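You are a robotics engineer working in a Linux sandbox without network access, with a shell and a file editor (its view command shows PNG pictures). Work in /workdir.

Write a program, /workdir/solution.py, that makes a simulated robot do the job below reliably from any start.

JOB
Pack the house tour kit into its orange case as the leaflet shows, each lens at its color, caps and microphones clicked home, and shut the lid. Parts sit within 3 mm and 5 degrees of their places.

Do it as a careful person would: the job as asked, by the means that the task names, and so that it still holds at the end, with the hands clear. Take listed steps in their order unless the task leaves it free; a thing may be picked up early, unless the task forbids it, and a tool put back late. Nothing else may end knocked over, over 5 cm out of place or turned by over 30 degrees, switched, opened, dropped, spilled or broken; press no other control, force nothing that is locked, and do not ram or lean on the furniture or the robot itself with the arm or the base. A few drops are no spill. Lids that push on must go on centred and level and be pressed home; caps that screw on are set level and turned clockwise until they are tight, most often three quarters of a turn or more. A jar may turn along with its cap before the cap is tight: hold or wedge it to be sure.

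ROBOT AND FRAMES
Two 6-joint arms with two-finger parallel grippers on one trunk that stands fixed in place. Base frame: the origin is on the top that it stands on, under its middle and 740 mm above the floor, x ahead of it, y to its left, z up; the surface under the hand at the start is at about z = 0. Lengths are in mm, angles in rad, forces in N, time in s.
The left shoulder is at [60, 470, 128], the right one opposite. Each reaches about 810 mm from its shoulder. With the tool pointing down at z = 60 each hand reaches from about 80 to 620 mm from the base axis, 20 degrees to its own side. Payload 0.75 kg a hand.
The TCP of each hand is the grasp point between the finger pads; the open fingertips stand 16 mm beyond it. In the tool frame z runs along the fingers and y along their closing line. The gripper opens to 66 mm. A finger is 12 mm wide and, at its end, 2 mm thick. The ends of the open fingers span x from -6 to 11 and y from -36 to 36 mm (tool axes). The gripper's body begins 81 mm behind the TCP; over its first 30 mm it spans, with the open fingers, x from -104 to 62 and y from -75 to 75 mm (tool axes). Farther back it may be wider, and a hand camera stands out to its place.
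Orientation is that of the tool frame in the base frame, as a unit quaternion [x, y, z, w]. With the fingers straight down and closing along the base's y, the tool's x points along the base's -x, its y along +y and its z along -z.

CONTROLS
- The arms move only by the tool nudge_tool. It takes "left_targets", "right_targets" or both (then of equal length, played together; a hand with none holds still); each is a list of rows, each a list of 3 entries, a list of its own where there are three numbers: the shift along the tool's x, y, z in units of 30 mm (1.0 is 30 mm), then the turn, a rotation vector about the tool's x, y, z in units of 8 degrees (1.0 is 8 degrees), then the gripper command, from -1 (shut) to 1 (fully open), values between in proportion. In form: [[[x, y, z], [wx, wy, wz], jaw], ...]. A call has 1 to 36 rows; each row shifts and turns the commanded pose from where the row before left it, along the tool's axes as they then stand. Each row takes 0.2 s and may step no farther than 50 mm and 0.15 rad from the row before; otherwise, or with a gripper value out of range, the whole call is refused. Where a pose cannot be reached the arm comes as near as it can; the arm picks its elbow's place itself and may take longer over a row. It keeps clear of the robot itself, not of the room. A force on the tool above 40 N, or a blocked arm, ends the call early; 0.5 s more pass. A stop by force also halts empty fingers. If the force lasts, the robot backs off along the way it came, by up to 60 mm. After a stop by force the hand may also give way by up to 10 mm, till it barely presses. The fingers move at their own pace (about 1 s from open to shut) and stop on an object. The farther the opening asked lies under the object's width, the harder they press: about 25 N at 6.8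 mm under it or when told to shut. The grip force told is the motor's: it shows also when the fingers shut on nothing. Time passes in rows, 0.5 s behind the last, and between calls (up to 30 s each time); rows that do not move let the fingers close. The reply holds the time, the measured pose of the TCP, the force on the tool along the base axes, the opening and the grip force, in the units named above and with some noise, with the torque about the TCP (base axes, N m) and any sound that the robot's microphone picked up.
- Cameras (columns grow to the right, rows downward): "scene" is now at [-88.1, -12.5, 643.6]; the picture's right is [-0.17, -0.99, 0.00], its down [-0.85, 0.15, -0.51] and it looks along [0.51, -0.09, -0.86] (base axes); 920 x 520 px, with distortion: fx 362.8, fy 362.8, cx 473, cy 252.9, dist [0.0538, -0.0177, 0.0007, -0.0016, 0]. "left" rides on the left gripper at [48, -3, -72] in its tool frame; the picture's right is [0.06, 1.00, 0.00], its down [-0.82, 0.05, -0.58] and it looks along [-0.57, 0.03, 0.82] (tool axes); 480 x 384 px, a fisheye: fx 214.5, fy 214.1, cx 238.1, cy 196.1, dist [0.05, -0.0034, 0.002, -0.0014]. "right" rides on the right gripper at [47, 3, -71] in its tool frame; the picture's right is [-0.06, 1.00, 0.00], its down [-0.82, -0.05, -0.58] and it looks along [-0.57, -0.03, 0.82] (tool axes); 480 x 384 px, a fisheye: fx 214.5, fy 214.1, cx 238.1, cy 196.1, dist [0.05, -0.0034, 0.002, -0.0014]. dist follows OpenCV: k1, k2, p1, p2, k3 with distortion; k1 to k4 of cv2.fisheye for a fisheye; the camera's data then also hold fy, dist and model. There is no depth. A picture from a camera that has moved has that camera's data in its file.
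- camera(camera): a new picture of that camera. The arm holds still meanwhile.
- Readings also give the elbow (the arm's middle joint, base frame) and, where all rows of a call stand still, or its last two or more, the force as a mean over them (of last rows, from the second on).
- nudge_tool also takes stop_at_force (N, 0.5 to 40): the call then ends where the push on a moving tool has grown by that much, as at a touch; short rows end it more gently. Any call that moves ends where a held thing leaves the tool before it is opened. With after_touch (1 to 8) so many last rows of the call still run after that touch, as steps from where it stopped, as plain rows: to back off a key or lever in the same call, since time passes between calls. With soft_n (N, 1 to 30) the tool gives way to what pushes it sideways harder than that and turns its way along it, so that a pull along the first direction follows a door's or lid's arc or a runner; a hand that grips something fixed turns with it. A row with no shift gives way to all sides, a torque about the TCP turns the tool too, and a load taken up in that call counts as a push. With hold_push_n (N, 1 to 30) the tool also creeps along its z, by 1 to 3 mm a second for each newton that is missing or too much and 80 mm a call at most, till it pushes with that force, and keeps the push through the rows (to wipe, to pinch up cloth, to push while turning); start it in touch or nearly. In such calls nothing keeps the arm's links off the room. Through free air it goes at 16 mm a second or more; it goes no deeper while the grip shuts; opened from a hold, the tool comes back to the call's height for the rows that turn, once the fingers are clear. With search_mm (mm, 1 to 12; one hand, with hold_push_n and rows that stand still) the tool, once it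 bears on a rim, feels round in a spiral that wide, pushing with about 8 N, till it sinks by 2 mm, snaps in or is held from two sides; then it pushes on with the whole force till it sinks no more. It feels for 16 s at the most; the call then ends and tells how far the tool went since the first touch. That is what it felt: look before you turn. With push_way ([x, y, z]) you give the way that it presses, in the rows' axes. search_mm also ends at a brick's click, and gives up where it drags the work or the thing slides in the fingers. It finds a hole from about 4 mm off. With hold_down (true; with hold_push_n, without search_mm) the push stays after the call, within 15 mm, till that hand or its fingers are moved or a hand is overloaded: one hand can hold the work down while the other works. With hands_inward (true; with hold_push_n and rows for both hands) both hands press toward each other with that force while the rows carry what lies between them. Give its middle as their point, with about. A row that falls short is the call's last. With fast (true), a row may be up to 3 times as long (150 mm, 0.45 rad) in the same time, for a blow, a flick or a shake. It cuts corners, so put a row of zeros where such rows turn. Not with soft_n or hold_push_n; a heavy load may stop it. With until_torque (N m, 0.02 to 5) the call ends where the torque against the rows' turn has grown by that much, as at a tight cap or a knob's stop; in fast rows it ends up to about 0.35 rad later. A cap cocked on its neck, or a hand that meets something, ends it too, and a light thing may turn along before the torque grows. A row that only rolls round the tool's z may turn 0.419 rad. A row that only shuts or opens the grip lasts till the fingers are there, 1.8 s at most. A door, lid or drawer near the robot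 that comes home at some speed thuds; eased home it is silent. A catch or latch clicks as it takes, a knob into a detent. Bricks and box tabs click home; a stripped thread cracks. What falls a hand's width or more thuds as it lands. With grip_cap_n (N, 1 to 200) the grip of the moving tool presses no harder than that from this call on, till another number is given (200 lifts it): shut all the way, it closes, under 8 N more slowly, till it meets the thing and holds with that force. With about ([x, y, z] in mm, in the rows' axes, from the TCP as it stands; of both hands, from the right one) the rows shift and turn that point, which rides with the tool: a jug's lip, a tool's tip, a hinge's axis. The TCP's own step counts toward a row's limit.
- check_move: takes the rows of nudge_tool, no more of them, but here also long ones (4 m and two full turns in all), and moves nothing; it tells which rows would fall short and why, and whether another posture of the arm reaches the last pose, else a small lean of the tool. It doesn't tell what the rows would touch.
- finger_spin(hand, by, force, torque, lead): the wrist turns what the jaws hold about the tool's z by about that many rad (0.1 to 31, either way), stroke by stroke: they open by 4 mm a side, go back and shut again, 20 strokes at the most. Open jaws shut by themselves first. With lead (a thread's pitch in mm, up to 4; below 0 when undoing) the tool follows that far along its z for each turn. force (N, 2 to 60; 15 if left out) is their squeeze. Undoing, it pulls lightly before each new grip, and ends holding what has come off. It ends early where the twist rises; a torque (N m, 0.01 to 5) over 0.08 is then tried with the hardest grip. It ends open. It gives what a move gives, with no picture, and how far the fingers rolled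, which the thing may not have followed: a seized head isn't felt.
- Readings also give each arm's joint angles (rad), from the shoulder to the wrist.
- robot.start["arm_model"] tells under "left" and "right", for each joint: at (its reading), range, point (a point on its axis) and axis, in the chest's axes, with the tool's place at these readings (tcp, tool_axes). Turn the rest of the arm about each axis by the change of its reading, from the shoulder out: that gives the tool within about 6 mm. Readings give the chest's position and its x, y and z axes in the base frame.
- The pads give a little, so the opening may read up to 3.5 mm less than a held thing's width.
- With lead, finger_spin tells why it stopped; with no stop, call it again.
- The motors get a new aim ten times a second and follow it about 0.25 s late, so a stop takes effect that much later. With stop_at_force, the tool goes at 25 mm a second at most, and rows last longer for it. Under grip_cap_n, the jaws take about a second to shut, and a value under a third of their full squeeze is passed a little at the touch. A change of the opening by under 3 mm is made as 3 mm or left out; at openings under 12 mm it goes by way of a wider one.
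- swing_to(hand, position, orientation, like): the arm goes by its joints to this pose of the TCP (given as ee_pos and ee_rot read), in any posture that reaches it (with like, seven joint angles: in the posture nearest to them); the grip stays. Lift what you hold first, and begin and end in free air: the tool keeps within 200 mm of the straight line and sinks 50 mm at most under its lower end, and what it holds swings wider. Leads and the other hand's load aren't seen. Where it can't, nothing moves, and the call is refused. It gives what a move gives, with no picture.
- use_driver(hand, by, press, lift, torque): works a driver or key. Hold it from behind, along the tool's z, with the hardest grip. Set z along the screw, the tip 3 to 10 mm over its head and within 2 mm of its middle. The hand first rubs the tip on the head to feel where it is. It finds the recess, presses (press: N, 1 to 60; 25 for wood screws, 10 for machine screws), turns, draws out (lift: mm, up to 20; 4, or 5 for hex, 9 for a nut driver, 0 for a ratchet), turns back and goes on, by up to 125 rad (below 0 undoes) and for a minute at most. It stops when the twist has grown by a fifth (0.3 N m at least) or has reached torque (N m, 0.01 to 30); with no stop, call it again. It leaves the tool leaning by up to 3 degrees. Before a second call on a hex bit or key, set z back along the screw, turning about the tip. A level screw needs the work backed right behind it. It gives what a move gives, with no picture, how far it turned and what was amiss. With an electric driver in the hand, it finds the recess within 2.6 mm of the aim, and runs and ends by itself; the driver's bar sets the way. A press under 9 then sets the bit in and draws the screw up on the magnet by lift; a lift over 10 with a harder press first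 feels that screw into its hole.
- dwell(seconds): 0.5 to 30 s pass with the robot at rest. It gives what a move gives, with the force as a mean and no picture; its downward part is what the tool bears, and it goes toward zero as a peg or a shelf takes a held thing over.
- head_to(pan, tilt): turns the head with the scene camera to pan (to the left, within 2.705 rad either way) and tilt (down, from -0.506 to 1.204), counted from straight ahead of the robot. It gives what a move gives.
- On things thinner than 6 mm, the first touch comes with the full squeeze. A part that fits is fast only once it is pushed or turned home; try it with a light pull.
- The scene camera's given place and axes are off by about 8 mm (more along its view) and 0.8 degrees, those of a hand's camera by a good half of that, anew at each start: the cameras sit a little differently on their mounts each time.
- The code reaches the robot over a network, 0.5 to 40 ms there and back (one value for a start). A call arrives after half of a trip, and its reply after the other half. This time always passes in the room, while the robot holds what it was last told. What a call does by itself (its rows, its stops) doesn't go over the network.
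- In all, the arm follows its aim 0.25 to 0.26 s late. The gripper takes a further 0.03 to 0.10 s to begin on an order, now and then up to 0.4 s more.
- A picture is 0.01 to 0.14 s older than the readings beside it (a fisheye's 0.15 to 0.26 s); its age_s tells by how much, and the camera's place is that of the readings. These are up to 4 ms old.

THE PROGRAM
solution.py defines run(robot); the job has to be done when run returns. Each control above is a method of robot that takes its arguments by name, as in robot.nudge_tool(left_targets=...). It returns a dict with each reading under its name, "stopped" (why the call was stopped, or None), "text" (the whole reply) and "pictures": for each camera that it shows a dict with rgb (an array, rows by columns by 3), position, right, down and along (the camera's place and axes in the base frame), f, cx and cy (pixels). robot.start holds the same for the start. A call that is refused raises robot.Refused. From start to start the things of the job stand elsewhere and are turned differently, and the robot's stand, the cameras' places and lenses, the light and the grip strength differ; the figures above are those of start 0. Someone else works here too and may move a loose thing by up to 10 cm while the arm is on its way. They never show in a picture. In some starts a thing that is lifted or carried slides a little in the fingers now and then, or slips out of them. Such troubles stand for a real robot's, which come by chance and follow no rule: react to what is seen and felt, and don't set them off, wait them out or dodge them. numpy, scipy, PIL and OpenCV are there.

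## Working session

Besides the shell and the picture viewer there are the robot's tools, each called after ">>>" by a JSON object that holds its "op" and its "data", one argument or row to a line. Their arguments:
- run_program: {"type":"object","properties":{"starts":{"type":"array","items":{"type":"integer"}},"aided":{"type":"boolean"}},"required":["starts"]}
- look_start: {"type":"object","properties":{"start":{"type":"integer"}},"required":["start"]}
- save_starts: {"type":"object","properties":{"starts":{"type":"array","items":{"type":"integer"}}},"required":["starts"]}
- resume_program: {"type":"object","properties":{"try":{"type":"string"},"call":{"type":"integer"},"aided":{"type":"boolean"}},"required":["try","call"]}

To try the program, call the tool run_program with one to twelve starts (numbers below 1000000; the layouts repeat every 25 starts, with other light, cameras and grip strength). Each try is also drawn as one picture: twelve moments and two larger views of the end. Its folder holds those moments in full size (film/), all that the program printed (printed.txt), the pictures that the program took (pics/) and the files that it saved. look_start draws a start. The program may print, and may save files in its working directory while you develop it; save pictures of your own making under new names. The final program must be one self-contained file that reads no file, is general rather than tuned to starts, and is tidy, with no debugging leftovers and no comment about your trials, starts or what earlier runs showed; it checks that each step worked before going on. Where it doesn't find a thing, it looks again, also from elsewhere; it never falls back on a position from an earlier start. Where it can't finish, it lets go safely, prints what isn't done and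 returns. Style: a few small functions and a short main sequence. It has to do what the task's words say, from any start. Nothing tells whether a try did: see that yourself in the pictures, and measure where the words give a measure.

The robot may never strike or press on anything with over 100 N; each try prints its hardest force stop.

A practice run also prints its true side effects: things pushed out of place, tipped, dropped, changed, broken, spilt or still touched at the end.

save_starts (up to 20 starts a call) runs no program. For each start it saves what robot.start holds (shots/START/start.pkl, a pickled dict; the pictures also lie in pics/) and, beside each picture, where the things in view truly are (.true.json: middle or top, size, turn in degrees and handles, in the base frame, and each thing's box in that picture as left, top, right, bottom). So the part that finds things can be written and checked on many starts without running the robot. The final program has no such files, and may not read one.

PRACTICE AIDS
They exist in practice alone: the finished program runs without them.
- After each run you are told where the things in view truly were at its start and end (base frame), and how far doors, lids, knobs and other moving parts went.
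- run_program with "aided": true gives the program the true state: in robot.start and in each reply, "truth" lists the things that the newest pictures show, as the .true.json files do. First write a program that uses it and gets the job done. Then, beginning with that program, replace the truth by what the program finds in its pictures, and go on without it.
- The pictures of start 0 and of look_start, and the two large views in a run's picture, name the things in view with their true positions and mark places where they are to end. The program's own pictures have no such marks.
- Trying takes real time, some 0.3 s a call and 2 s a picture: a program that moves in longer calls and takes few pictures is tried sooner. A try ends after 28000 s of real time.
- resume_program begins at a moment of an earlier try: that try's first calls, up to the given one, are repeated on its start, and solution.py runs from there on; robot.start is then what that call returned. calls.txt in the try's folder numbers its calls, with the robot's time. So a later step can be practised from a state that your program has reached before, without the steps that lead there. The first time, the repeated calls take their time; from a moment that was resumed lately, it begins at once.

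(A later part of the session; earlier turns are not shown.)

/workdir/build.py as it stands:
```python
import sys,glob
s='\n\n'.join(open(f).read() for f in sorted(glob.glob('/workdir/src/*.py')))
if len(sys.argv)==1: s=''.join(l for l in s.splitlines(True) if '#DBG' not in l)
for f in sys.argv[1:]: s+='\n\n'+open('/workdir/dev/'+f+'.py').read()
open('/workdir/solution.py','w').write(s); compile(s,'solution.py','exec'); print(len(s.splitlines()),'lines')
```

```bash
cd /workdir; cat src/40_pictures* src/50_arm* | grep -v '#DBG'
```

```text
# ---------------------------------------------------------------- pictures

class Picture:
    """A camera's picture with the camera's pose; blind marks the pixels that tell nothing."""

    def __init__(self, shot, pose=None):
        self.rgb = np.asarray(shot["rgb"], np.float32)
        self.focus = np.array([shot["f"], shot["fy"]])
        self.centre = np.array([shot["cx"], shot["cy"]])
        self.dist = np.asarray(shot["dist"], float)
        self.fisheye = shot["model"] == "fisheye"
        self.pose = pose
        if pose is None:
            self.pose = shift(*shot["position"])
            axes = np.c_[shot["right"], shot["down"], shot["along"]]
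            self.pose[:3, :3] = Rotation.from_matrix(axes).as_matrix()
        self.smooth = cv2.GaussianBlur(self.rgb, (0, 0), 0.7)
        self.blind = np.zeros(self.rgb.shape[:2], np.uint8)
        self.blind[:3] = self.blind[-3:] = self.blind[:, :3] = self.blind[:, -3:] = 1
        if self.fisheye:
            rows, columns = np.indices(self.blind.shape)
            self.blind[np.hypot(columns - columns.mean(), rows - rows.mean()) > 235] = 1

    @property
    def eye(self):
        return origin(self.pose)

    def project(self, points):
        x, y, z = np.moveaxis((points - self.eye) @ self.pose[:3, :3], -1, 0)
        k = self.dist
        if self.fisheye:
            radius = np.hypot(x, y) + 1e-9
            angle = np.arctan2(radius, z)
            scale = angle * np.polyval([k[3], k[2], k[1], k[0], 1], np.minimum(angle, 1.5) ** 2) / radius
            return np.stack([x * scale, y * scale], -1) * self.focus + self.centre
        x, y = x / np.maximum(z, 1), y / np.maximum(z, 1)
        square = np.minimum(x * x + y * y, 4)
        scale = np.polyval([k[4], k[1], k[0], 1], square) + 2 * (k[2] * y + k[3] * x)
        return np.stack([x * scale + k[3] * square, y * scale + k[2] * square], -1) * self.focus + self.centre

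    def far_points(self, pixels):
        """Points on the pixels' lines of sight: where these meet the table, or 2 m off."""
        undistort = cv2.fisheye.undistortPoints if self.fisheye else cv2.undistortPoints
        scaled = (np.reshape(pixels, (-1, 1, 2)) - self.centre) / self.focus
        sight = unit(rotate(self.pose, at_height(undistort(scaled, np.eye(3), self.dist)[:, 0], 1)))
        return self.eye + sight * self.eye[Z] / np.maximum(-sight[:, Z:], self.eye[Z] / 2000)

    def covered(self, bodies, margin):
        """The pixels that are blind or that show one of the bodies, grown by margin."""
        height, width = self.blind.shape
        points = self.far_points(grid(np.arange(1, height, 3), np.arange(1, width, 3))[:, ::-1])
        hidden = np.any([np.zeros(len(points))] + [body.hides(points, self.eye, margin) for body in bodies], 0)
        hidden = hidden.reshape((height + 1) // 3, -1).astype(np.uint8)
        return cv2.resize(hidden, (width, height), interpolation=cv2.INTER_NEAREST) | self.blind

    def lookup(self, image, pixels):
        column, row = np.moveaxis(np.rint(pixels).astype(int), -1, 0)
        return image[row.clip(0, image.shape[0] - 1), column.clip(0, image.shape[1] - 1)]

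    def sees(self, points):
        return self.lookup(self.blind, self.project(points)) == 0

    def across(self, points, along):
        """The pixels of edge points and the picture's direction across the edge at each."""
        pixels = self.project(points)
        return pixels, unit(self.project(points + 0.2 * along) - pixels)[..., ::-1] * (1, -1)

    def contrast(self, points, along, masked=True):
        """How plainly the picture shows edges at the points: a mean along the last axis."""
        soft = cv2.GaussianBlur(np.log(self.rgb + 10), (0, 0), 1.5)
        counted = 1 - self.blind[..., None] * masked
        soft_x, soft_y = cv2.Sobel(soft, -1, 1, 0) * counted, cv2.Sobel(soft, -1, 0, 1) * counted
        pixels, normal = self.across(points, along)
        slope = self.lookup(soft_x, pixels) * normal[..., :1] + self.lookup(soft_y, pixels) * normal[..., 1:]
        return np.sqrt(np.minimum(length(slope), 1.0)).mean(-1)

    def nearest_edges(self, points, along, reach):
        """The picture's edges within reach (pixels) of edge points: pixels, normals, strengths."""
        pixels, normal = self.across(points, along)
        offsets = np.arange(-reach - 1, reach + 1.01, 0.5)
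        profile = 0
        for aside in (-1, 0, 1):
            line = (pixels + aside * normal[:, ::-1] * (1, -1))[:, None] + offsets[:, None] * normal[:, None]
            profile += cv2.remap(self.smooth, line.astype(np.float32), None, cv2.INTER_CUBIC) / 3
        slope = length(profile[:, 2:] - profile[:, :-2])
        before, here, after = slope[:, :-2], slope[:, 1:-1], slope[:, 2:]
        offsets = offsets[2:-2]
        merit = ((here >= before) & (here >= after)) * np.sqrt(here) * np.exp(-0.5 * (offsets / reach) ** 2)
        best = np.arange(len(pixels)), merit.argmax(1)
        between = (before - after)[best] / np.minimum((before - 2 * here + after)[best], -1e-6) / 4
        found = pixels + (offsets[best[1]] + between.clip(-0.25, 0.25))[:, None] * normal
        return found, normal, here[best] * (merit[best] > 0)


def visible_outline(picture, shape, pose, blockers):
    """The edge points of a shape at a pose, and their directions, that the picture can show."""
    points, along = shape.outline(origin(inverse(pose) @ picture.pose))
    points, along = apply(pose, points), rotate(pose, along)
    shown = picture.sees(points)
    for blocker in blockers:
        shown[shown] = ~blocker.hides(points[shown], picture.eye)
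    return points[shown], along[shown]


def search_edges(picture, shape, pose, pivot, twists, blockers=()):
    """Among the twists of the pose about pivot, the pose whose edges show best."""
    points, along = visible_outline(picture, shape, pose, blockers)
    if len(points) < 12:
        return pose
    every = slice(None, None, 1 + len(points) // 160)
    moves = pivot @ twist(twists) @ inverse(pivot)
    contrasts = [picture.contrast(apply(some, points[every]), rotate(some, along[every]))
                 for some in np.array_split(moves, 1 + len(moves) // 2000)]
    return moves[np.concatenate(contrasts).argmax()] @ pose


def fit_edges(picture, shape, expected, pivot, spread, blockers=(), guess=None, reaches=(6, 4, 3, 2, 2)):
    """Fit a shape's pose to the picture's edges; spread tells how far it may twist about pivot.

    Gives the pose and the share of its visible edges that the picture bears out.
    """
    back = inverse(pivot)
    pose = expected if guess is None else guess
    six = untwist(back @ pose @ inverse(expected) @ pivot)
    for reach in reaches:
        points, along = visible_outline(picture, shape, pose, blockers)
        if len(points) < 12:
            return expected, 0.0
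        found, normal, strength = picture.nearest_edges(points, along, reach)
        local = apply(back @ expected @ inverse(pose), points)
        weight = length(along) * np.minimum(strength / 8, 1) * min(1, (60 / len(points)) ** 0.5)

        def gaps(six):
            return dot(picture.project(apply(pivot @ twist(six), local)) - found, normal)

        six = solve(lambda six: gaps(six) * weight * 6 / reach, spread, six, 1.5 * weight + 1e-6, 3)
        pose = pivot @ twist(six) @ back @ expected
    return pose, np.average((abs(gaps(six)) < 0.8) & (strength > 3), weights=length(along))
# ---------------------------------------------------------------- the arms

JOINT_LOW = np.array([-0.85, -1.7, 0.45, -2.9, 0.35, -2.95])
JOINT_HIGH = np.array([1.33, 1.17, 3.02, 2.9, 2.12, 2.95])
PARKED = np.array([-0.1, -0.45, 1.75, 0.0, 1.8, 0.0])
FRICTION_LAG = np.array([3, 14, 5, 3, 2, 3]) * 1e-3
USUAL_SAG = np.array([0, -8, -14, 0, 2, 0]) * 1e-3
DOWN = turn(Y, 180 * DEG)               # fingers down, the hand's camera toward -x
OPEN = 66.0
FINGER_EDGES = np.array([[(8.6, 0.5, 16.6), (-1.2, -0.1, 15.1)],        # y counts from the pad
                         [(-1.2, -0.1, 15.1), (-25.3, 6.73, -50.0)],
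                         [(8.6, 0.5, 16.6), (18.03, 22.06, -32.0)]])
FINGER_HULL = np.array([(8.6, 0.5, 16.6), (-1.2, -0.1, 15.1), (-40, 11, -90), (-30, 80, -80),
                        (22, 31, -52), (22, 70, -60)])


def arm_frames(sign, joints):
    """Frames at the shoulder, the elbow and the TCP; sign is 1 for the right arm, else -1."""
    waist, shoulder, elbow, roll, pitch, spin = np.moveaxis(joints, -1, 0)
    upper = shift(60, -470 * sign, 127.8) @ turn(Z, sign * waist) @ turn(Y, shoulder)
    fore = upper @ shift(59.6, 0, 300) @ turn(Y, elbow)
    wrist = fore @ shift(z=300) @ turn(Z, sign * roll) @ turn(Y, pitch) @ turn(Z, sign * spin)
    return upper, fore, wrist @ shift(z=199.7)


def arm_joints(sign, tool):
    """The joint angles that put the TCP at a pose (or a stack of poses); NaN out of reach."""
    x, y, z = np.moveaxis(origin(tool) - 199.7 * tool[..., :3, Z] - (60, -470 * sign, 127.8), -1, 0)
    upper, kink, radius = np.hypot(59.6, 300), np.arctan2(59.6, 300), np.hypot(x, y)
    cosine = (radius ** 2 + z ** 2 - upper ** 2 - 300 ** 2) / (2 * upper * 300)
    bend = np.arccos(np.where(abs(cosine) <= 1, cosine, np.nan))
    shoulder = np.arctan2(radius, z) - np.arctan2(300 * np.sin(bend), upper + 300 * np.cos(bend)) - kink
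    waist, elbow = np.arctan2(y, x), bend + kink
    hand = turn(Y, -shoulder - elbow) @ turn(Z, -waist) @ tool
    return np.stack([sign * waist, shoulder, elbow, sign * np.arctan2(hand[..., Y, Z], hand[..., X, Z]),
                     np.arccos(hand[..., Z, Z].clip(-1, 1)),
                     sign * np.arctan2(hand[..., Z, Y], -hand[..., Z, X])], -1)


def effort(joints, others):
    """Roughly how far (mm) the hand travels between postures."""
    return length((others - joints) * (400, 400, 300, 250, 250, 200))


def finger_points(points, opening):
    """Points given for one finger, from its pad, on both fingers in the tool frame."""
    one = points + (0, opening / 2, 0)
    return np.stack([one, one * (1, -1, 1)])


class Arm:
    """One arm, moved by its joints. Its joint angles are the readings plus calibrated offsets."""

    def __init__(self, robot, side):
        self.robot, self.side, self.sign = robot, side, 1 if side == "right" else -1
        self.offsets = np.zeros(6)
        self.mount = (shift(47, 2.8 * self.sign, -71.3) @ turn(Z, 3.45 * DEG * self.sign)
                      @ turn(Y, -35 * DEG) @ turn(Z, 90 * DEG))
        self.read(robot.start)
        self.aim = self.readings.copy()                     # where the motors are told to go
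        self.sag = USUAL_SAG.copy()                         # aim minus reading, apart from friction
        self.unloaded = self.force                          # the force that is read in free air
        self.jaw = OPEN
        self.shunned = []                                   # postures in which something went wrong
        self.clicks = 0                                     # how many were heard while it moved
        self.held = None                                    # the part in the hand
        self.held_width = OPEN                              # the opening when it was gripped
        self.hold = None                                    # its pose in the tool frame

    def read(self, reply):
        """Take in a reply; the TCP's reading is the finer one and trims those of the joints."""
        angles, place = np.delete(reply[self.side + "_joint angles"], 2), reply[self.side + "_ee_pos"]
        trim = solve(lambda trim: (origin(arm_frames(self.sign, angles + trim)[2]) - place) / 0.1,
                     np.full(6, 7e-4), outlier=np.inf, rounds=1)
        self.readings = angles + trim
        self.opening = reply[self.side + "_grip_width"]
        self.force = reply[self.side + "_wrist_force"][Z]

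    @property
    def joints(self):
        return self.readings + self.offsets

    @property
    def tool(self):
        return arm_frames(self.sign, self.joints)[2]

    def slack(self, joints):
        """How far each joint is from the ends of its range."""
        return np.minimum(joints - self.offsets - JOINT_LOW, JOINT_HIGH - joints + self.offsets)

    def joints_for(self, tool):
        """Joint angles for a pose (or a stack of poses) of the TCP; NaN beyond the joints' range."""
        joints = arm_joints(self.sign, tool)
        return np.where((self.slack(joints) > 0).all(-1, keepdims=True), joints, np.nan)

    def rows_to(self, aim, pace):
        """Rows for nudge_tool that take the aim straight through joint space, pace mm at a time."""
        for count in itertools.count(1):
            tools = arm_frames(self.sign, np.linspace(self.aim, aim, count + 1))[2]
            steps = untwist(inverse(tools[:-1]) @ tools[1:])
            if length(steps[:, :3]).max() <= pace and length(steps[:, 3:]).max() < 0.145:
                break
        self.aim = aim
        jaw = 2 * self.jaw / OPEN - 1
        return [[(step[:3] / 30).tolist(), (step[3:] / (8 * DEG)).tolist(), jaw] for step in steps]

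    def send(self, rows):
        for first in range(0, len(rows), 36):
            reply = self.robot.nudge_tool(**{self.side + "_targets": rows[first:first + 36]})
            self.read(reply)
            self.clicks += "snap" in reply["text"] or "click" in reply["text"]
            if reply["stopped"]:
                self.aim = self.readings.copy()
                raise Setback(f"the {self.side} arm was stopped: {reply['stopped']}")
            if "out of reach" in reply["text"]:
                self.aim = self.readings + self.sag
                raise Setback(f"the {self.side} arm fell short")

    def follow(self, path, pace=45.0, rest=2):
        """Go through the joint angles of the path, aiming ahead by what friction and weight hold back."""
        last, aims = self.readings, [self.aim]
        for goal in np.asarray(path) - self.offsets:
            lead = self.sag + np.sign(goal - last) * (abs(goal - last) > 0.003) * FRICTION_LAG
            aims += [last + lead] * bool((abs(last + lead - aims[-1]) > 0.008).any()) + [goal + lead]
            last = goal
        way = effort(aims[-2], aims[-1])
        easing = [aims[-1] + (aims[-2] - aims[-1]) * left / way for left in (10, 4, 1.4) if left < 0.8 * way]
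        aims = aims[1:-1] + easing + aims[-1:] * (1 + rest)
        self.send([row for aim in aims for row in self.rows_to(aim, pace)])
        self.sag += 0.5 * (last - self.readings).clip(-0.015, 0.015)
        self.unloaded = self.force

    def swing(self, aim):
        """Tell the motors outright to go to an aim, which is then known exactly."""
        tool = arm_frames(self.sign, aim)[2]
        self.read(self.robot.swing_to(hand=self.side, position=origin(tool).tolist(),
                                      orientation=Rotation.from_matrix(tool[:3, :3]).as_quat().tolist(),
                                      like=np.insert(aim, 2, 0).tolist()))
        self.aim = aim

    def slide(self, goal):
        """Take the TCP straight to a pose near by."""
        six = untwist(inverse(self.tool) @ goal)
        count = 1 + int(length(six[:3]) / 20 + length(six[3:]) / 0.1)
        path = arm_joints(self.sign, self.tool @ twist(np.linspace(six / count, six, count)))
        if np.isnan(path).any() or abs(np.diff(np.vstack([self.joints, path]), axis=0)).max() > 1:
            raise Setback(f"the {self.side} arm cannot go straight on")
        self.follow(path, 20.0, rest=1)

    def rise(self, height):
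        """Lift the hand straight up; where it cannot reach, the shoulder does the rest."""
        count, path = 1 + int(height / 15), [self.joints]
        for joints in self.joints_for(shift(z=np.linspace(height / count, height, count)) @ self.tool):
            reached = abs(joints - path[-1]).max() < 0.5
            path.append(joints if reached else path[-1] - (0, height / count / 500, 0, 0, 0, 0))
        self.follow(path[1:], 20.0, rest=1)

    def home_in(self, goal, point, within):
        """Come down on a pose in short strokes, until a point of the tool frame is within mm of its place."""
        stroke = arm_joints(self.sign, np.array([shift(z=15) @ goal, goal]))
        if np.isnan(stroke).any():
            raise Setback(f"the {self.side} arm cannot reach")
        for _ in range(7):
            self.follow(stroke, 12.0, rest=0)
            miss = (apply(self.tool, point[None]) - apply(goal, point[None]))[0]
            if length(miss[:2]) < within and abs(miss[Z]) < 3:
                break
            within *= 1.1
        if length(miss) > 8:
            raise Setback(f"the {self.side} arm does not get to its goal")

    def sink(self, height, force, step=2.5):
        """Lower the TCP step by step to a height; stop where it bears with the force, or at a click."""
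        start, lead, ordered, clicks = self.tool, self.aim - self.joints, 0.0, self.clicks
        while self.tool[Z, 3] > height + 0.8:
            ordered += np.clip(self.tool[Z, 3] - height, 1.2, step)
            joints = arm_joints(self.sign, shift(z=-ordered) @ start)
            if np.isnan(joints).any():
                raise Setback(f"the {self.side} arm cannot reach")
            self.send(self.rows_to(joints + lead, 10))
            held_back = ordered - start[Z, 3] + self.tool[Z, 3]
            if self.force - self.unloaded > force or held_back > 8 + force or self.clicks > clicks:
                break

    def grip(self, opening):
        """Move the fingers; gives the opening at which they come to rest."""
        self.jaw = float(np.clip(opening, 0, OPEN))
        for _ in range(4):
            before = self.opening
            self.send(self.rows_to(self.aim, 1))
            if abs(self.opening - self.jaw) < 1.5 or abs(self.opening - before) < 0.4:
                break
        return self.opening

    def look(self):
        """A picture of the hand's camera, blind where the fingers are."""
        shot = self.robot.camera(camera=self.side)["pictures"][self.side]
        picture = Picture(shot, self.tool @ self.mount)
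        picture.fingers = np.zeros_like(picture.blind)
        for hull in finger_points(FINGER_HULL, self.opening):
            lines = np.linspace(hull[:, None], hull[None], 12).reshape(-1, 3)
            pixels = picture.project(apply(self.tool, lines)).astype(np.int32)
            cv2.fillConvexPoly(picture.fingers, cv2.convexHull(pixels), 1)
        picture.fingers[340:] = 1
        picture.blind |= cv2.dilate(picture.fingers, np.ones((7, 7), np.uint8))
        return picture
```

```bash
cd /workdir; cat src/55_room* src/60_calib* src/75_plan* | grep -v '#DBG'
```

```text
# ---------------------------------------------------------------- keeping clear

def finger_balls():
    balls = []
    for back in (1, 4, 8, 13, 19, 26, 35, 46, 60, 75):
        radius = 1.2 + 0.2 * back
        for x in np.linspace(-2.2 - 0.37 * back + radius, 9.6 + 0.2 * back - radius, 3 if back < 15 else 2):
            balls.append((x, 1.2 + 0.27 * back, 16.5 - back, radius))
    return np.array(balls)


# Balls (x, y, z, radius) round the robot's links, each in its link's frame.
FINGER = finger_balls()
UPPER_ARM, FOREARM = grid([0], [0], (190, 245, 300), [50]), grid([0], [0], np.arange(0, 251, 50), [45])
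HAND = np.vstack([balls_in((-33, -79, -113), (33, 79, -79), 17), balls_in((-108, -23, -127), (-20, 23, -79), 23),
                  [(47, 0, -82, 22), (0, 0, -130, 48), (0, 0, -165, 48), (0, 0, -200, 48)]])
LEAST_GAPS = np.r_[np.full(len(UPPER_ARM) + len(FOREARM), 12),
                   (0.08 * length(np.vstack([HAND, FINGER, FINGER])[:, :3] - PINCH)).clip(1, 8), 24]


def hand_balls(tool, opening):
    """The frames and the balls of the hand and of its two fingers."""
    return [(tool, HAND), (tool @ shift(y=opening / 2), FINGER), (tool @ shift(y=-opening / 2), FINGER * (1, -1, 1, 1))]


def held_balls(arm):
    """Balls along the edges of the part in an arm's hand, in the tool frame."""
    points = np.vstack([solid.edges[::5, :3] for solid in arm.held.shape.solids])
    return np.c_[apply(arm.hold, points), np.ones(len(points))]


class Obstacles:
    """The solids of some bodies as rounded boxes, and the table at its height."""

    def __init__(self, bodies, table=0.0):
        self.table = table
        solids = [(body.pose @ solid.middle, solid) for body in bodies for solid in body.shape.solids]
        self.frames = inverse(np.array([middle for middle, _ in solids]))
        self.radii = np.array([solid.radius for _, solid in solids])
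        self.halves = np.array([solid.half for _, solid in solids]) - np.outer(self.radii, (1, 1, 0))

    def distances(self, points, chosen=slice(None)):
        beyond = np.maximum(abs(apply(self.frames[chosen], points)) - self.halves[chosen, None], 0)
        sideways = np.maximum(np.hypot(beyond[..., X], beyond[..., Y]) - self.radii[chosen, None], 0)
        return np.hypot(sideways, beyond[..., Z])

    def gaps(self, frames, balls):
        """How far each ball stays clear (up to 50 mm) with its frame at each of the poses."""
        middle = balls[:, :3].mean(0, keepdims=True)
        extent = (length(balls[:, :3] - middle) + balls[:, 3]).max()
        centres = apply(frames, balls[:, :3])
        nearest = centres[..., Z] - self.table
        for solid, near in enumerate(self.distances(apply(frames, middle)[:, 0]) < extent + 50):
            if near.any():
                distances = self.distances(centres[near].reshape(-1, 3), [solid])
                nearest[near] = np.minimum(nearest[near], distances.reshape(-1, len(balls)))
        return np.minimum(nearest - balls[:, 3], 50)

    def arm_gaps(self, arm, joints, opening, laden=False):
        """How far each ball of an arm, and of its load if laden, stays clear in each of the postures."""
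        upper, fore, tool = arm_frames(arm.sign, joints)
        groups = [(upper, UPPER_ARM), (fore, FOREARM), *hand_balls(tool, opening)]
        if laden:
            groups.append((tool, held_balls(arm)))
        return np.column_stack([*(self.gaps(*group) for group in groups), 3 * guard_gaps(arm, joints, opening)])

    def room(self, arm, joints, openings):
        """For each posture, how many times over the arm keeps its least gaps; 0 out of reach."""
        reached, room = ~np.isnan(joints).any(1), np.zeros(len(joints))
        if reached.any():
            room[reached] = (self.arm_gaps(arm, joints[reached], openings[reached]) / LEAST_GAPS).min(1).clip(0, 3)
        return room


MAST = Body("mast", Shape(Prism(circle(92), 0, 47, None), Prism(circle(66), 47, 92, None),
                          Prism(circle(40), 0, 500, None, frame=shift(z=60) @ turn(Y, -17 * DEG))), np.eye(4))
ARM_FOOT = Shape(Prism(circle(206), 0, 18, None), Prism(circle(140), 0, 150, None),
                 Prism(rectangle(130, 100, -130), 0, 70, None))
FIXED = [MAST, *(Body("arm's foot", ARM_FOOT, shift(60, y)) for y in (-470, 470))]
PARKED_ARM = Shape(Prism(rectangle(520, 170, 100), 230, 560, None))
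# The zones round the robot's own body that its controller keeps the hand out of, going by the readings.
BODY_GUARD = Obstacles([Body("guard", Shape(
    *(Prism(circle(224, 64, y), -50, 86, None) for y in (-470, 470)),
    *(Prism(circle(138, 60, y), -50, 105, None) for y in (-470, 470)), Prism(circle(112), -50, 52, None),
    Prism(circle(78, -2), 0, 500, None, frame=shift(z=60) @ turn(Y, -17 * DEG))), np.eye(4))], -np.inf)
UPPER_ARM_GUARD = Obstacles([Body("guard", Shape(Prism(rectangle(74, 102, -3), -20, 330, None)), np.eye(4))], -np.inf)


def guard_gaps(arm, joints, opening):
    """How far the hand stays clear of the controller's zones in each of the postures."""
    upper, _, tool = arm_frames(arm.sign, joints - arm.offsets)
    guards = (BODY_GUARD, tool), (UPPER_ARM_GUARD, inverse(upper) @ tool)
    return np.min([zones.gaps(*group).min(1) for zones, hand in guards for group in hand_balls(hand, opening)], 0)


DRAWN_BACK = [(0.19, 1.69, 0, 1.26), (-0.12, 2.08, 0, 1.18), (-0.39, 2.33, 0, 1.2), (0.2, 1.45, 0, 1.4),
              (-0.2, 1.9, 0, 1.4), (0.0, 1.3, 0, 1.75), PARKED[1:5]]            # the four middle joints


def waypoints(arm, joints):
    """Postures above this one, and drawn back from it, that a way round things may lead through."""
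    tool = arm_frames(arm.sign, joints)[2]
    lifted = arm.joints_for(shift(z=np.array([20, 45, 80, 130, 190])) @ tool)
    drawn_back = [np.r_[joints[0], posture, joints[5]] for posture in DRAWN_BACK]
    halfway = [(joints + posture) / 2 for posture in drawn_back]
    raised = joints - grid((0, 0.3), (0.2, 0.45, 0.75), [0], [0], [0], [0])
    raised = raised[(raised - arm.offsets > JOINT_LOW).all(1)]
    return np.array([joints, *lifted[~np.isnan(lifted).any(1)], *raised, *halfway, *drawn_back])


def detours(arm, first, last):
    """Pairs of waypoints between two postures, the shortest way first; a load is carried low if it can be."""
    ones, others = waypoints(arm, first), waypoints(arm, last)
    costs = effort(first, ones)[:, None] + effort(ones[:, None], others) + effort(others, last)
    if arm.held:
        heights = [arm_frames(arm.sign, postures)[2][:, Z, 3] for postures in (ones, others)]
        costs += 2 * np.add.outer(*(np.maximum(height - max(height[0], 130), 0) for height in heights))
    return [(ones[i], others[j]) for i, j in zip(*np.unravel_index(costs.argsort(None, "stable"), costs.shape))]


def find_way(arm, goal, obstacles, margin):
    """Joint angles that lead to the goal margin clear of the obstacles; less near the ends, or where it must be."""
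    start, laden = arm.joints, arm.held is not None
    at_ends = obstacles.arm_gaps(arm, np.array([start, goal]), arm.opening, laden)
    narrowest = {}

    def is_clear(one, other):
        key = one.tobytes() + other.tobytes()
        if key not in narrowest:
            postures = np.linspace(one, other, 2 + int(effort(one, other) / 14))
            tips = origin(arm_frames(arm.sign, np.vstack([postures, start, goal]))[2])
            away = length(tips[:-2, None] - tips[-2:])[..., None]
            gaps = obstacles.arm_gaps(arm, postures, arm.opening, laden)
            narrowest[key] = gaps[gaps < (0.7 * at_ends - 1 + 0.12 * away).min(1)].min(initial=np.inf)
        return narrowest[key] >= margin

    def step_out(joints):
        steps = shift(*grid((-35, 0, 35), (-35, 0, 35), (35, 0)).T) @ arm_frames(arm.sign, joints)[2]
        postures = np.vstack([arm.joints_for(steps), joints + 0.15 * (PARKED - joints) * (0, 1, 1, 1, 1, 0)])
        postures = postures[~np.isnan(postures).any(1)]
        crowding = np.exp(-obstacles.arm_gaps(arm, postures, arm.opening, laden) / 12).sum(1)
        return next((posture for posture in postures[crowding.argsort()] if is_clear(joints, posture)), joints)

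    for margin in (margin, 14, 8):
        outward, inward = [start], [goal]
        for _ in range(5):
            first, last = outward[-1], inward[0]
            for one, other in detours(arm, first, last):
                if is_clear(first, one) and is_clear(other, last) and is_clear(one, other):
                    way = [*outward, one, other, *inward]
                    return [posture for posture, after in zip(way[1:], way[2:]) if (posture != after).any()] + [goal]
            outward, inward = [*outward, step_out(first)], [step_out(last), *inward]
    raise Setback(f"no free way for the {arm.side} arm")


def leaning_hands(leans, step=30):
    """Orientations of the tool: every spin about its own axis, at these leans (degrees) to every side."""
    lean, side, spin = grid(leans, range(0, 360, step), range(0, 360, step)).T * DEG
    distinct = (lean > 0) | (side == 0)
    return (turn(Z, side) @ turn(Y, lean) @ turn(Z, spin) @ DOWN)[distinct]


def lean_of(tool):
    return np.arccos(-tool[..., Z, Z].clip(-1, 1))
# ---------------------------------------------------------------- calibration

ANY_WAY = (20, 20, 15, 0.08, 0.08, 0.08)


def finger_outline(opening):
    edges = np.vstack([edge_samples(*ends, np.zeros(3), np.zeros(3), spacing=1.5) for ends in FINGER_EDGES])
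    points = finger_points(edges[:, :3], opening).reshape(-1, 3)
    return points, np.vstack([edges[:, 3:6], edges[:, 3:6] * (1, -1, 1)])


class FingerView:
    """A hand camera's picture as evidence of where the camera sits on the hand."""

    def __init__(self, picture, opening):
        self.picture = picture
        self.points, self.along = finger_outline(opening)

    def seen_from(self, mount):
        """The fingers' edge points and directions, placed as the picture would see them."""
        placed = self.picture.pose @ inverse(mount)
        return apply(placed, self.points), rotate(placed, self.along)

    def match(self, mount, reach):
        self.found, self.normal, self.strength = self.picture.nearest_edges(*self.seen_from(mount), reach)
        return self

    def gaps(self, mount):
        pixels = self.picture.project(self.seen_from(mount)[0])
        return dot(pixels - self.found, self.normal) * np.minimum(self.strength / 8, 1)


def fit_mount(views, mount):
    """The camera's pose on the hand that puts the fingers where the views show them."""
    shifts = grid(np.arange(-10, 11), np.arange(-10, 11), np.arange(-18, 19, 2))
    mounts = mount @ shift(*shifts.T)
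    contrast = sum(view.picture.contrast(*(each[:, ::5] for each in view.seen_from(mounts)), masked=False)
                   for view in views)
    six = np.r_[shifts[contrast.argmax()], 0, 0, 0]
    for reach in (4, 3, 2, 2):
        for view in views:
            view.match(mount @ twist(six), reach)
        six = solve(lambda six: np.concatenate([view.gaps(mount @ twist(six)) for view in views]),
                    (5, 5, 8, 0.006, 0.006, 0.006), six, 0.5)
    return mount @ twist(six)


def see_foam(picture, case_pose, blockers):
    """The case's pose according to a picture of its foam, and how well the picture bears it out."""
    pivot, steps = case_pose @ shift(z=FOAM), np.arange(-30, 31, 4)
    twists = grid(steps, steps, (-20, -10, 0, 10, 20), [0], [0], np.arange(-7.5, 8, 2.5) * DEG)
    guess = search_edges(picture, FOAM_TOP, case_pose, pivot, twists, blockers)
    return fit_edges(picture, FOAM_TOP, case_pose, pivot, ANY_WAY, blockers, guess, (6, 5, 4, 3, 3, 2, 2))


def adjust(arms, case, sightings):
    """Fit the joints' offsets, the cameras' mounts and the case's pose to the sightings.

    A sighting is an arm, its readings, the case's pose in the camera's frame and a FingerView.
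    """
    def unpack(values):
        mounts = [arm.mount @ twist(six) for arm, six in zip(arms, values[12:24].reshape(2, 6))]
        return values[:12].reshape(2, 6), mounts, case.pose @ shift(*values[24:26]) @ turn(Z, values[26])

    def misfit(values):
        offsets, mounts, case_pose = unpack(values)
        gaps = []
        for arm, readings, seen, fingers in sightings:
            i = arms.index(arm)
            camera = arm_frames(arm.sign, readings + offsets[i])[2] @ mounts[i]
            gaps += [untwist(inverse(case_pose) @ camera @ seen) / (0.4, 0.4, 0.6, 0.003, 0.003, 0.002),
                     fingers.gaps(mounts[i]) / 1.5]
        return np.concatenate(gaps)

    spread = np.r_[[0.015, 0.015, 0.015, 0.05, 0.05, 0.05] * 2, [1, 1, 1, 0.006, 0.006, 0.006] * 2, 20, 20, 0.05]
    values = np.r_[arms[0].offsets, arms[1].offsets, np.zeros(15)]
    for outlier in (np.inf, 3.0):
        values = solve(misfit, spread, values, outlier, 3)
    worst = abs(misfit(values)).max()
    offsets, mounts, case.pose = unpack(values)
    for arm, own_offsets, mount in zip(arms, offsets, mounts):
        arm.offsets, arm.mount = own_offsets, mount
    return worst
# ---------------------------------------------------------------- choosing grips

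HOVER = 40.0                            # height above a grip from which the hand looks and comes down
SPREAD = 12.0                           # how much wider than a part the fingers open
EASY, TIGHT, HOPELESS = 5.0, 11.0, 40.0                                     # costs of a grip
SPOTS = grid(np.arange(50, 560, 20), np.arange(-460, 461, 20), [10])        # where parts may be put down
# The fingers shut from their opening to between width and widest. The grip is the tool's pose in the
# part's frame. The target is the part's pose on the table or, if the move packs it, in its seat.
Move = collections.namedtuple("Move", "arm part width widest opening grip hover target packs")


def tool_costs(bench, arm, tools, openings, heights, without=()):
    """What it costs to have the tool at these heights above each pose; inf where it cannot be."""
    obstacles, openings = bench.obstacles(arm, without), np.broadcast_to(openings, len(tools))
    joints, room = arm.joints_for(tools), np.full(len(tools), 3.0)
    slack = arm.slack(joints).clip(None, 0.2)
    for height in heights:
        free = room > 0.25
        raised = arm.joints_for(shift(z=height) @ tools[free])
        room[free] = np.minimum(room[free], obstacles.room(arm, raised, openings[free]))
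        slack[free] = np.minimum(slack[free], arm.slack(raised))
    costs = lean_of(tools) ** 2 * 3 + 3 / room.clip(0.25) + 8 * (1 - room).clip(0) + abs(joints[:, 5]) / 10
    costs += (10 * (0.2 - slack) + 200 * (0.05 - slack).clip(0)).sum(1)
    costs += sum(3 * (effort(joints, posture) < 90) for posture in arm.shunned)
    return np.where((room > 0.25) & ~np.isnan(costs), costs, np.inf)


def grip_costs(bench, part, poses, heights):
    """For the part at each pose: what each arm's each grip costs, and with which spin.

    Both results are arrays of poses by arms by grips.
    """
    kind = part.kind
    if len(poses) * len(kind.spins) * len(kind.grips) > 100_000:
        halves = [grip_costs(bench, part, half, heights) for half in np.array_split(poses, 2)]
        return [np.vstack(results) for results in zip(*halves)]
    tools = poses[:, None, None] @ kind.spins[:, None] @ kind.grips
    fitting = (abs(tools[..., Z, Y]) < 0.2) & (lean_of(tools) < 62 * DEG) & (kind.awkwardness < 5)
    openings = np.broadcast_to(np.minimum(kind.widths + SPREAD, OPEN), fitting.shape)
    itself = Obstacles([Body(kind.name, kind.shape, np.eye(4))], -np.inf)
    for height in (0, 9, 18):
        hand = hand_balls(((inverse(poses) @ shift(z=height))[:, None, None] @ tools)[fitting], openings[fitting])
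        fitting[fitting] = np.min([itself.gaps(*group).min(1) for group in hand], 0) > 2
    costs = np.full((2,) + fitting.shape, np.inf)
    for arm, cost in zip(bench.arms, costs):
        cost[fitting] = tool_costs(bench, arm, tools[fitting], openings[fitting], heights, [part])
    return costs.min(2).swapaxes(0, 1), costs.argmin(2).swapaxes(0, 1)


def shared_spots(bench):
    """Which of the spots both hands can get at, so that one can leave a part there for the other."""
    shared = np.hypot(SPOTS[:, X] - 60, abs(SPOTS[:, Y]) + 470) < 680
    lean, spin = grid((0, 15, 30, 45), (0, 180)).T * DEG
    hands = turn(Y, -lean) @ turn(Z, spin) @ DOWN @ inverse(AT_PINCH)
    for arm in bench.arms:
        x, y, _ = SPOTS[shared].T
        tools = (shift(x, y, 6) @ turn(Z, np.arctan2(y + 470 * arm.sign, x - 60)))[:, None] @ hands
        costs = tool_costs(bench, arm, tools.reshape(-1, 4, 4), 50, (0, HOVER))
        shared[shared] = costs.reshape(-1, len(hands)).min(1) < TIGHT
    return shared


def free_spots(bench, part, count):
    """Free spots on the table where a part can be put down: so many for each arm, and for both."""
    obstacles, radius = Obstacles(bench.bodies([part])), abs(part.shape.corners - part.kind.middle).max()
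    gaps = np.minimum(obstacles.distances(SPOTS).min(0), obstacles.distances(SPOTS + (0, 0, 130)).min(0) - 50)
    unseen = (length(SPOTS[:, None] - TABLE[bench.doubt > 0.5]) < 50).any(1)
    askew = np.maximum(0.45 * (470 - abs(SPOTS[:, Y])) + 60 - SPOTS[:, X], 0)
    drawbacks = 6 * np.maximum(radius + 60 - gaps, 0) + 1000 * (gaps < radius + 15) + 300 * unseen + 3 * askew
    left, right = (length(SPOTS - (60, y, 10)) + 200 * bench.lid.hides(SPOTS + (0, 0, 70), np.array([60, y, 250]), 35)
                   for y in (470, -470))
    chosen = []
    for wish in (abs(left - 340) + abs(SPOTS[:, Y] - 300), abs(right - 340) + abs(SPOTS[:, Y] + 300),
                 3 * np.maximum(left, right) + 600 * ~shared_spots(bench)):
        costs = drawbacks + wish
        for _ in range(count):
            chosen.append(SPOTS[costs.argmin()])
            costs[length(SPOTS - chosen[-1]) < 70] = np.inf
    return np.array(chosen)[:, :2]


def table_stops(bench, part, count):
    """Poses in which a part can be put down, and how unsteady it would be in each."""
    kind = part.kind
    rests = np.vstack([turn(Z, np.arange(0, 1 if kind.stands_round(rest) else 360, 45) * DEG) @ rest
                       for rest in kind.rests])
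    stops = (shift(*free_spots(bench, part, count).T)[:, None] @ rests).reshape(-1, 4, 4)
    rolls = kind.round & (abs(stops[:, Z, Z]) < 0.9)
    return stops, (apply(stops, kind.middle[None])[:, 0, Z] / kind.size.min()) ** 2 / 2 + 6 * rolls


def picking_costs(bench, part):
    return grip_costs(bench, part, part.pose[None], (0, HOVER))


def placing_costs(bench, part, place):
    seat = bench.case.pose @ seat_of(place, 4)
    return grip_costs(bench, part, seat[None], (0, place.depth, place.depth + 26))


def fetching_move(bench, part, floor=0.0):
    """A move that only gets a part from a tight spot to the table; the fingers meet it askew and turn it."""
    kind = part.kind
    inside = apply(part.pose, kind.middle + grid(*[np.linspace(-0.5, 0.5, 13)] * 3) * kind.size)
    top = inside[:, Z].max()
    pinch = shift(*inside[inside[:, Z] > np.clip(floor - 1, top - 24, top - 4)].mean(0))
    tools = pinch @ leaning_hands((0, 10, 20, 30, 40, 45, 50, 55, 60), 15) @ inverse(AT_PINCH)
    across = abs(rotate(inverse(part.pose), tools[:, :3, Y])) * (kind.size < 60)
    if kind.round:
        across[:, X] = length(across[:, :2])
    skews, widths = np.arccos(across.max(1).clip(0.6, 1)), kind.size[across.argmax(1)]
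    openings = np.minimum(widths / np.cos(skews) + 16 * np.tan(skews) + SPREAD, OPEN)
    upright = np.flatnonzero((skews < 46 * DEG) & (abs(tools[:, Z, Y]) < 0.5))
    costs = np.array([np.maximum(tool_costs(bench, arm, tools[upright], openings[upright], (0, 13, 26)),
                                 tool_costs(bench, arm, tools[upright], 0, (0,), [part])) for arm in bench.arms])
    costs += (8 * skews + 12 * abs(tools[:, Z, Y]) + widths / 20)[upright]
    which, best = np.unravel_index(costs.argmin(), costs.shape)
    arm, best = bench.arms[which], upright[best]
    grip, opening = inverse(part.pose) @ tools[best], openings[best]
    stops = shift(*free_spots(bench, part, 2).T)[:, None] @ turn(Z, np.arange(0, 360, 30) * DEG)
    foot = apply(part.pose, part.shape.corners)[:, Z].min()
    stops = stops.reshape(-1, 4, 4) @ shift(*-part.centre[:2], -foot) @ part.pose
    onward = tool_costs(bench, arm, stops @ grip, opening, (0, HOVER), [part])
    if np.isinf(costs.min() + onward.min()):
        raise Setback(f"no hand can get at the {part.name}")
    return Move(arm, part, kind.size.min(), opening - 2, opening, grip, 26.0, stops[onward.argmin()], False)


def next_move(bench, part, place):
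    """The first move of the cheapest way to pack a part, by way of the table where that is needed."""
    kind = part.kind
    (here, here_spins), (onward, spins) = picking_costs(bench, part), placing_costs(bench, part, place)
    if np.isinf(onward.min()):
        raise Setback(f"no hand can reach the place of the {part.name}")
    if np.isinf(here.min()):
        return fetching_move(bench, part)
    poses, total = seat_of(place)[None], here + 2 * onward + kind.awkwardness
    for count, bearable in ((1, 14), (3, 24), (8, 45)):
        if total.min() < bearable:
            break
        stops, unsteadiness = table_stops(bench, part, count)
        at_stops, stop_spins = grip_costs(bench, part, stops, (0, HOVER))
        at_stops += 2 + unsteadiness[:, None, None]
        cheapest = 2 * onward[0]
        for _ in range(3):
            from_stops = at_stops + (at_stops + cheapest + kind.awkwardness).min((1, 2), keepdims=True)
            cheapest = np.minimum(cheapest, from_stops.min(0))
        total = np.vstack([total, here + from_stops + kind.awkwardness])
        poses, spins = np.vstack([poses, stops]), np.vstack([spins, stop_spins])
    if np.isinf(total.min()):
        return fetching_move(bench, part)
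    target, arm, grip = np.unravel_index(total.argmin(), total.shape)
    spin, width = kind.spins[here_spins[0, arm, grip]], kind.widths[grip]
    pose = poses[target] @ kind.spins[spins[target, arm, grip]] @ inverse(spin)
    return Move(bench.arms[arm], part, width, 1.06 * width + 1, width + SPREAD, spin @ kind.grips[grip], HOVER,
                pose, target == 0)
```

```bash
cd /workdir; python3 build.py; cp solution.py /tmp/clean_033.py; grep -c "DBG\|say(" solution.py; grep -n "open(\|pickle\|import os" solution.py; md5sum solution.py; df -h /workdir | tail -1
```

```text
2308 lines
0
2271393e21e2580637addb1c0dd3995e  solution.py
/dev/vda        252G   11G   71G  13% /
```

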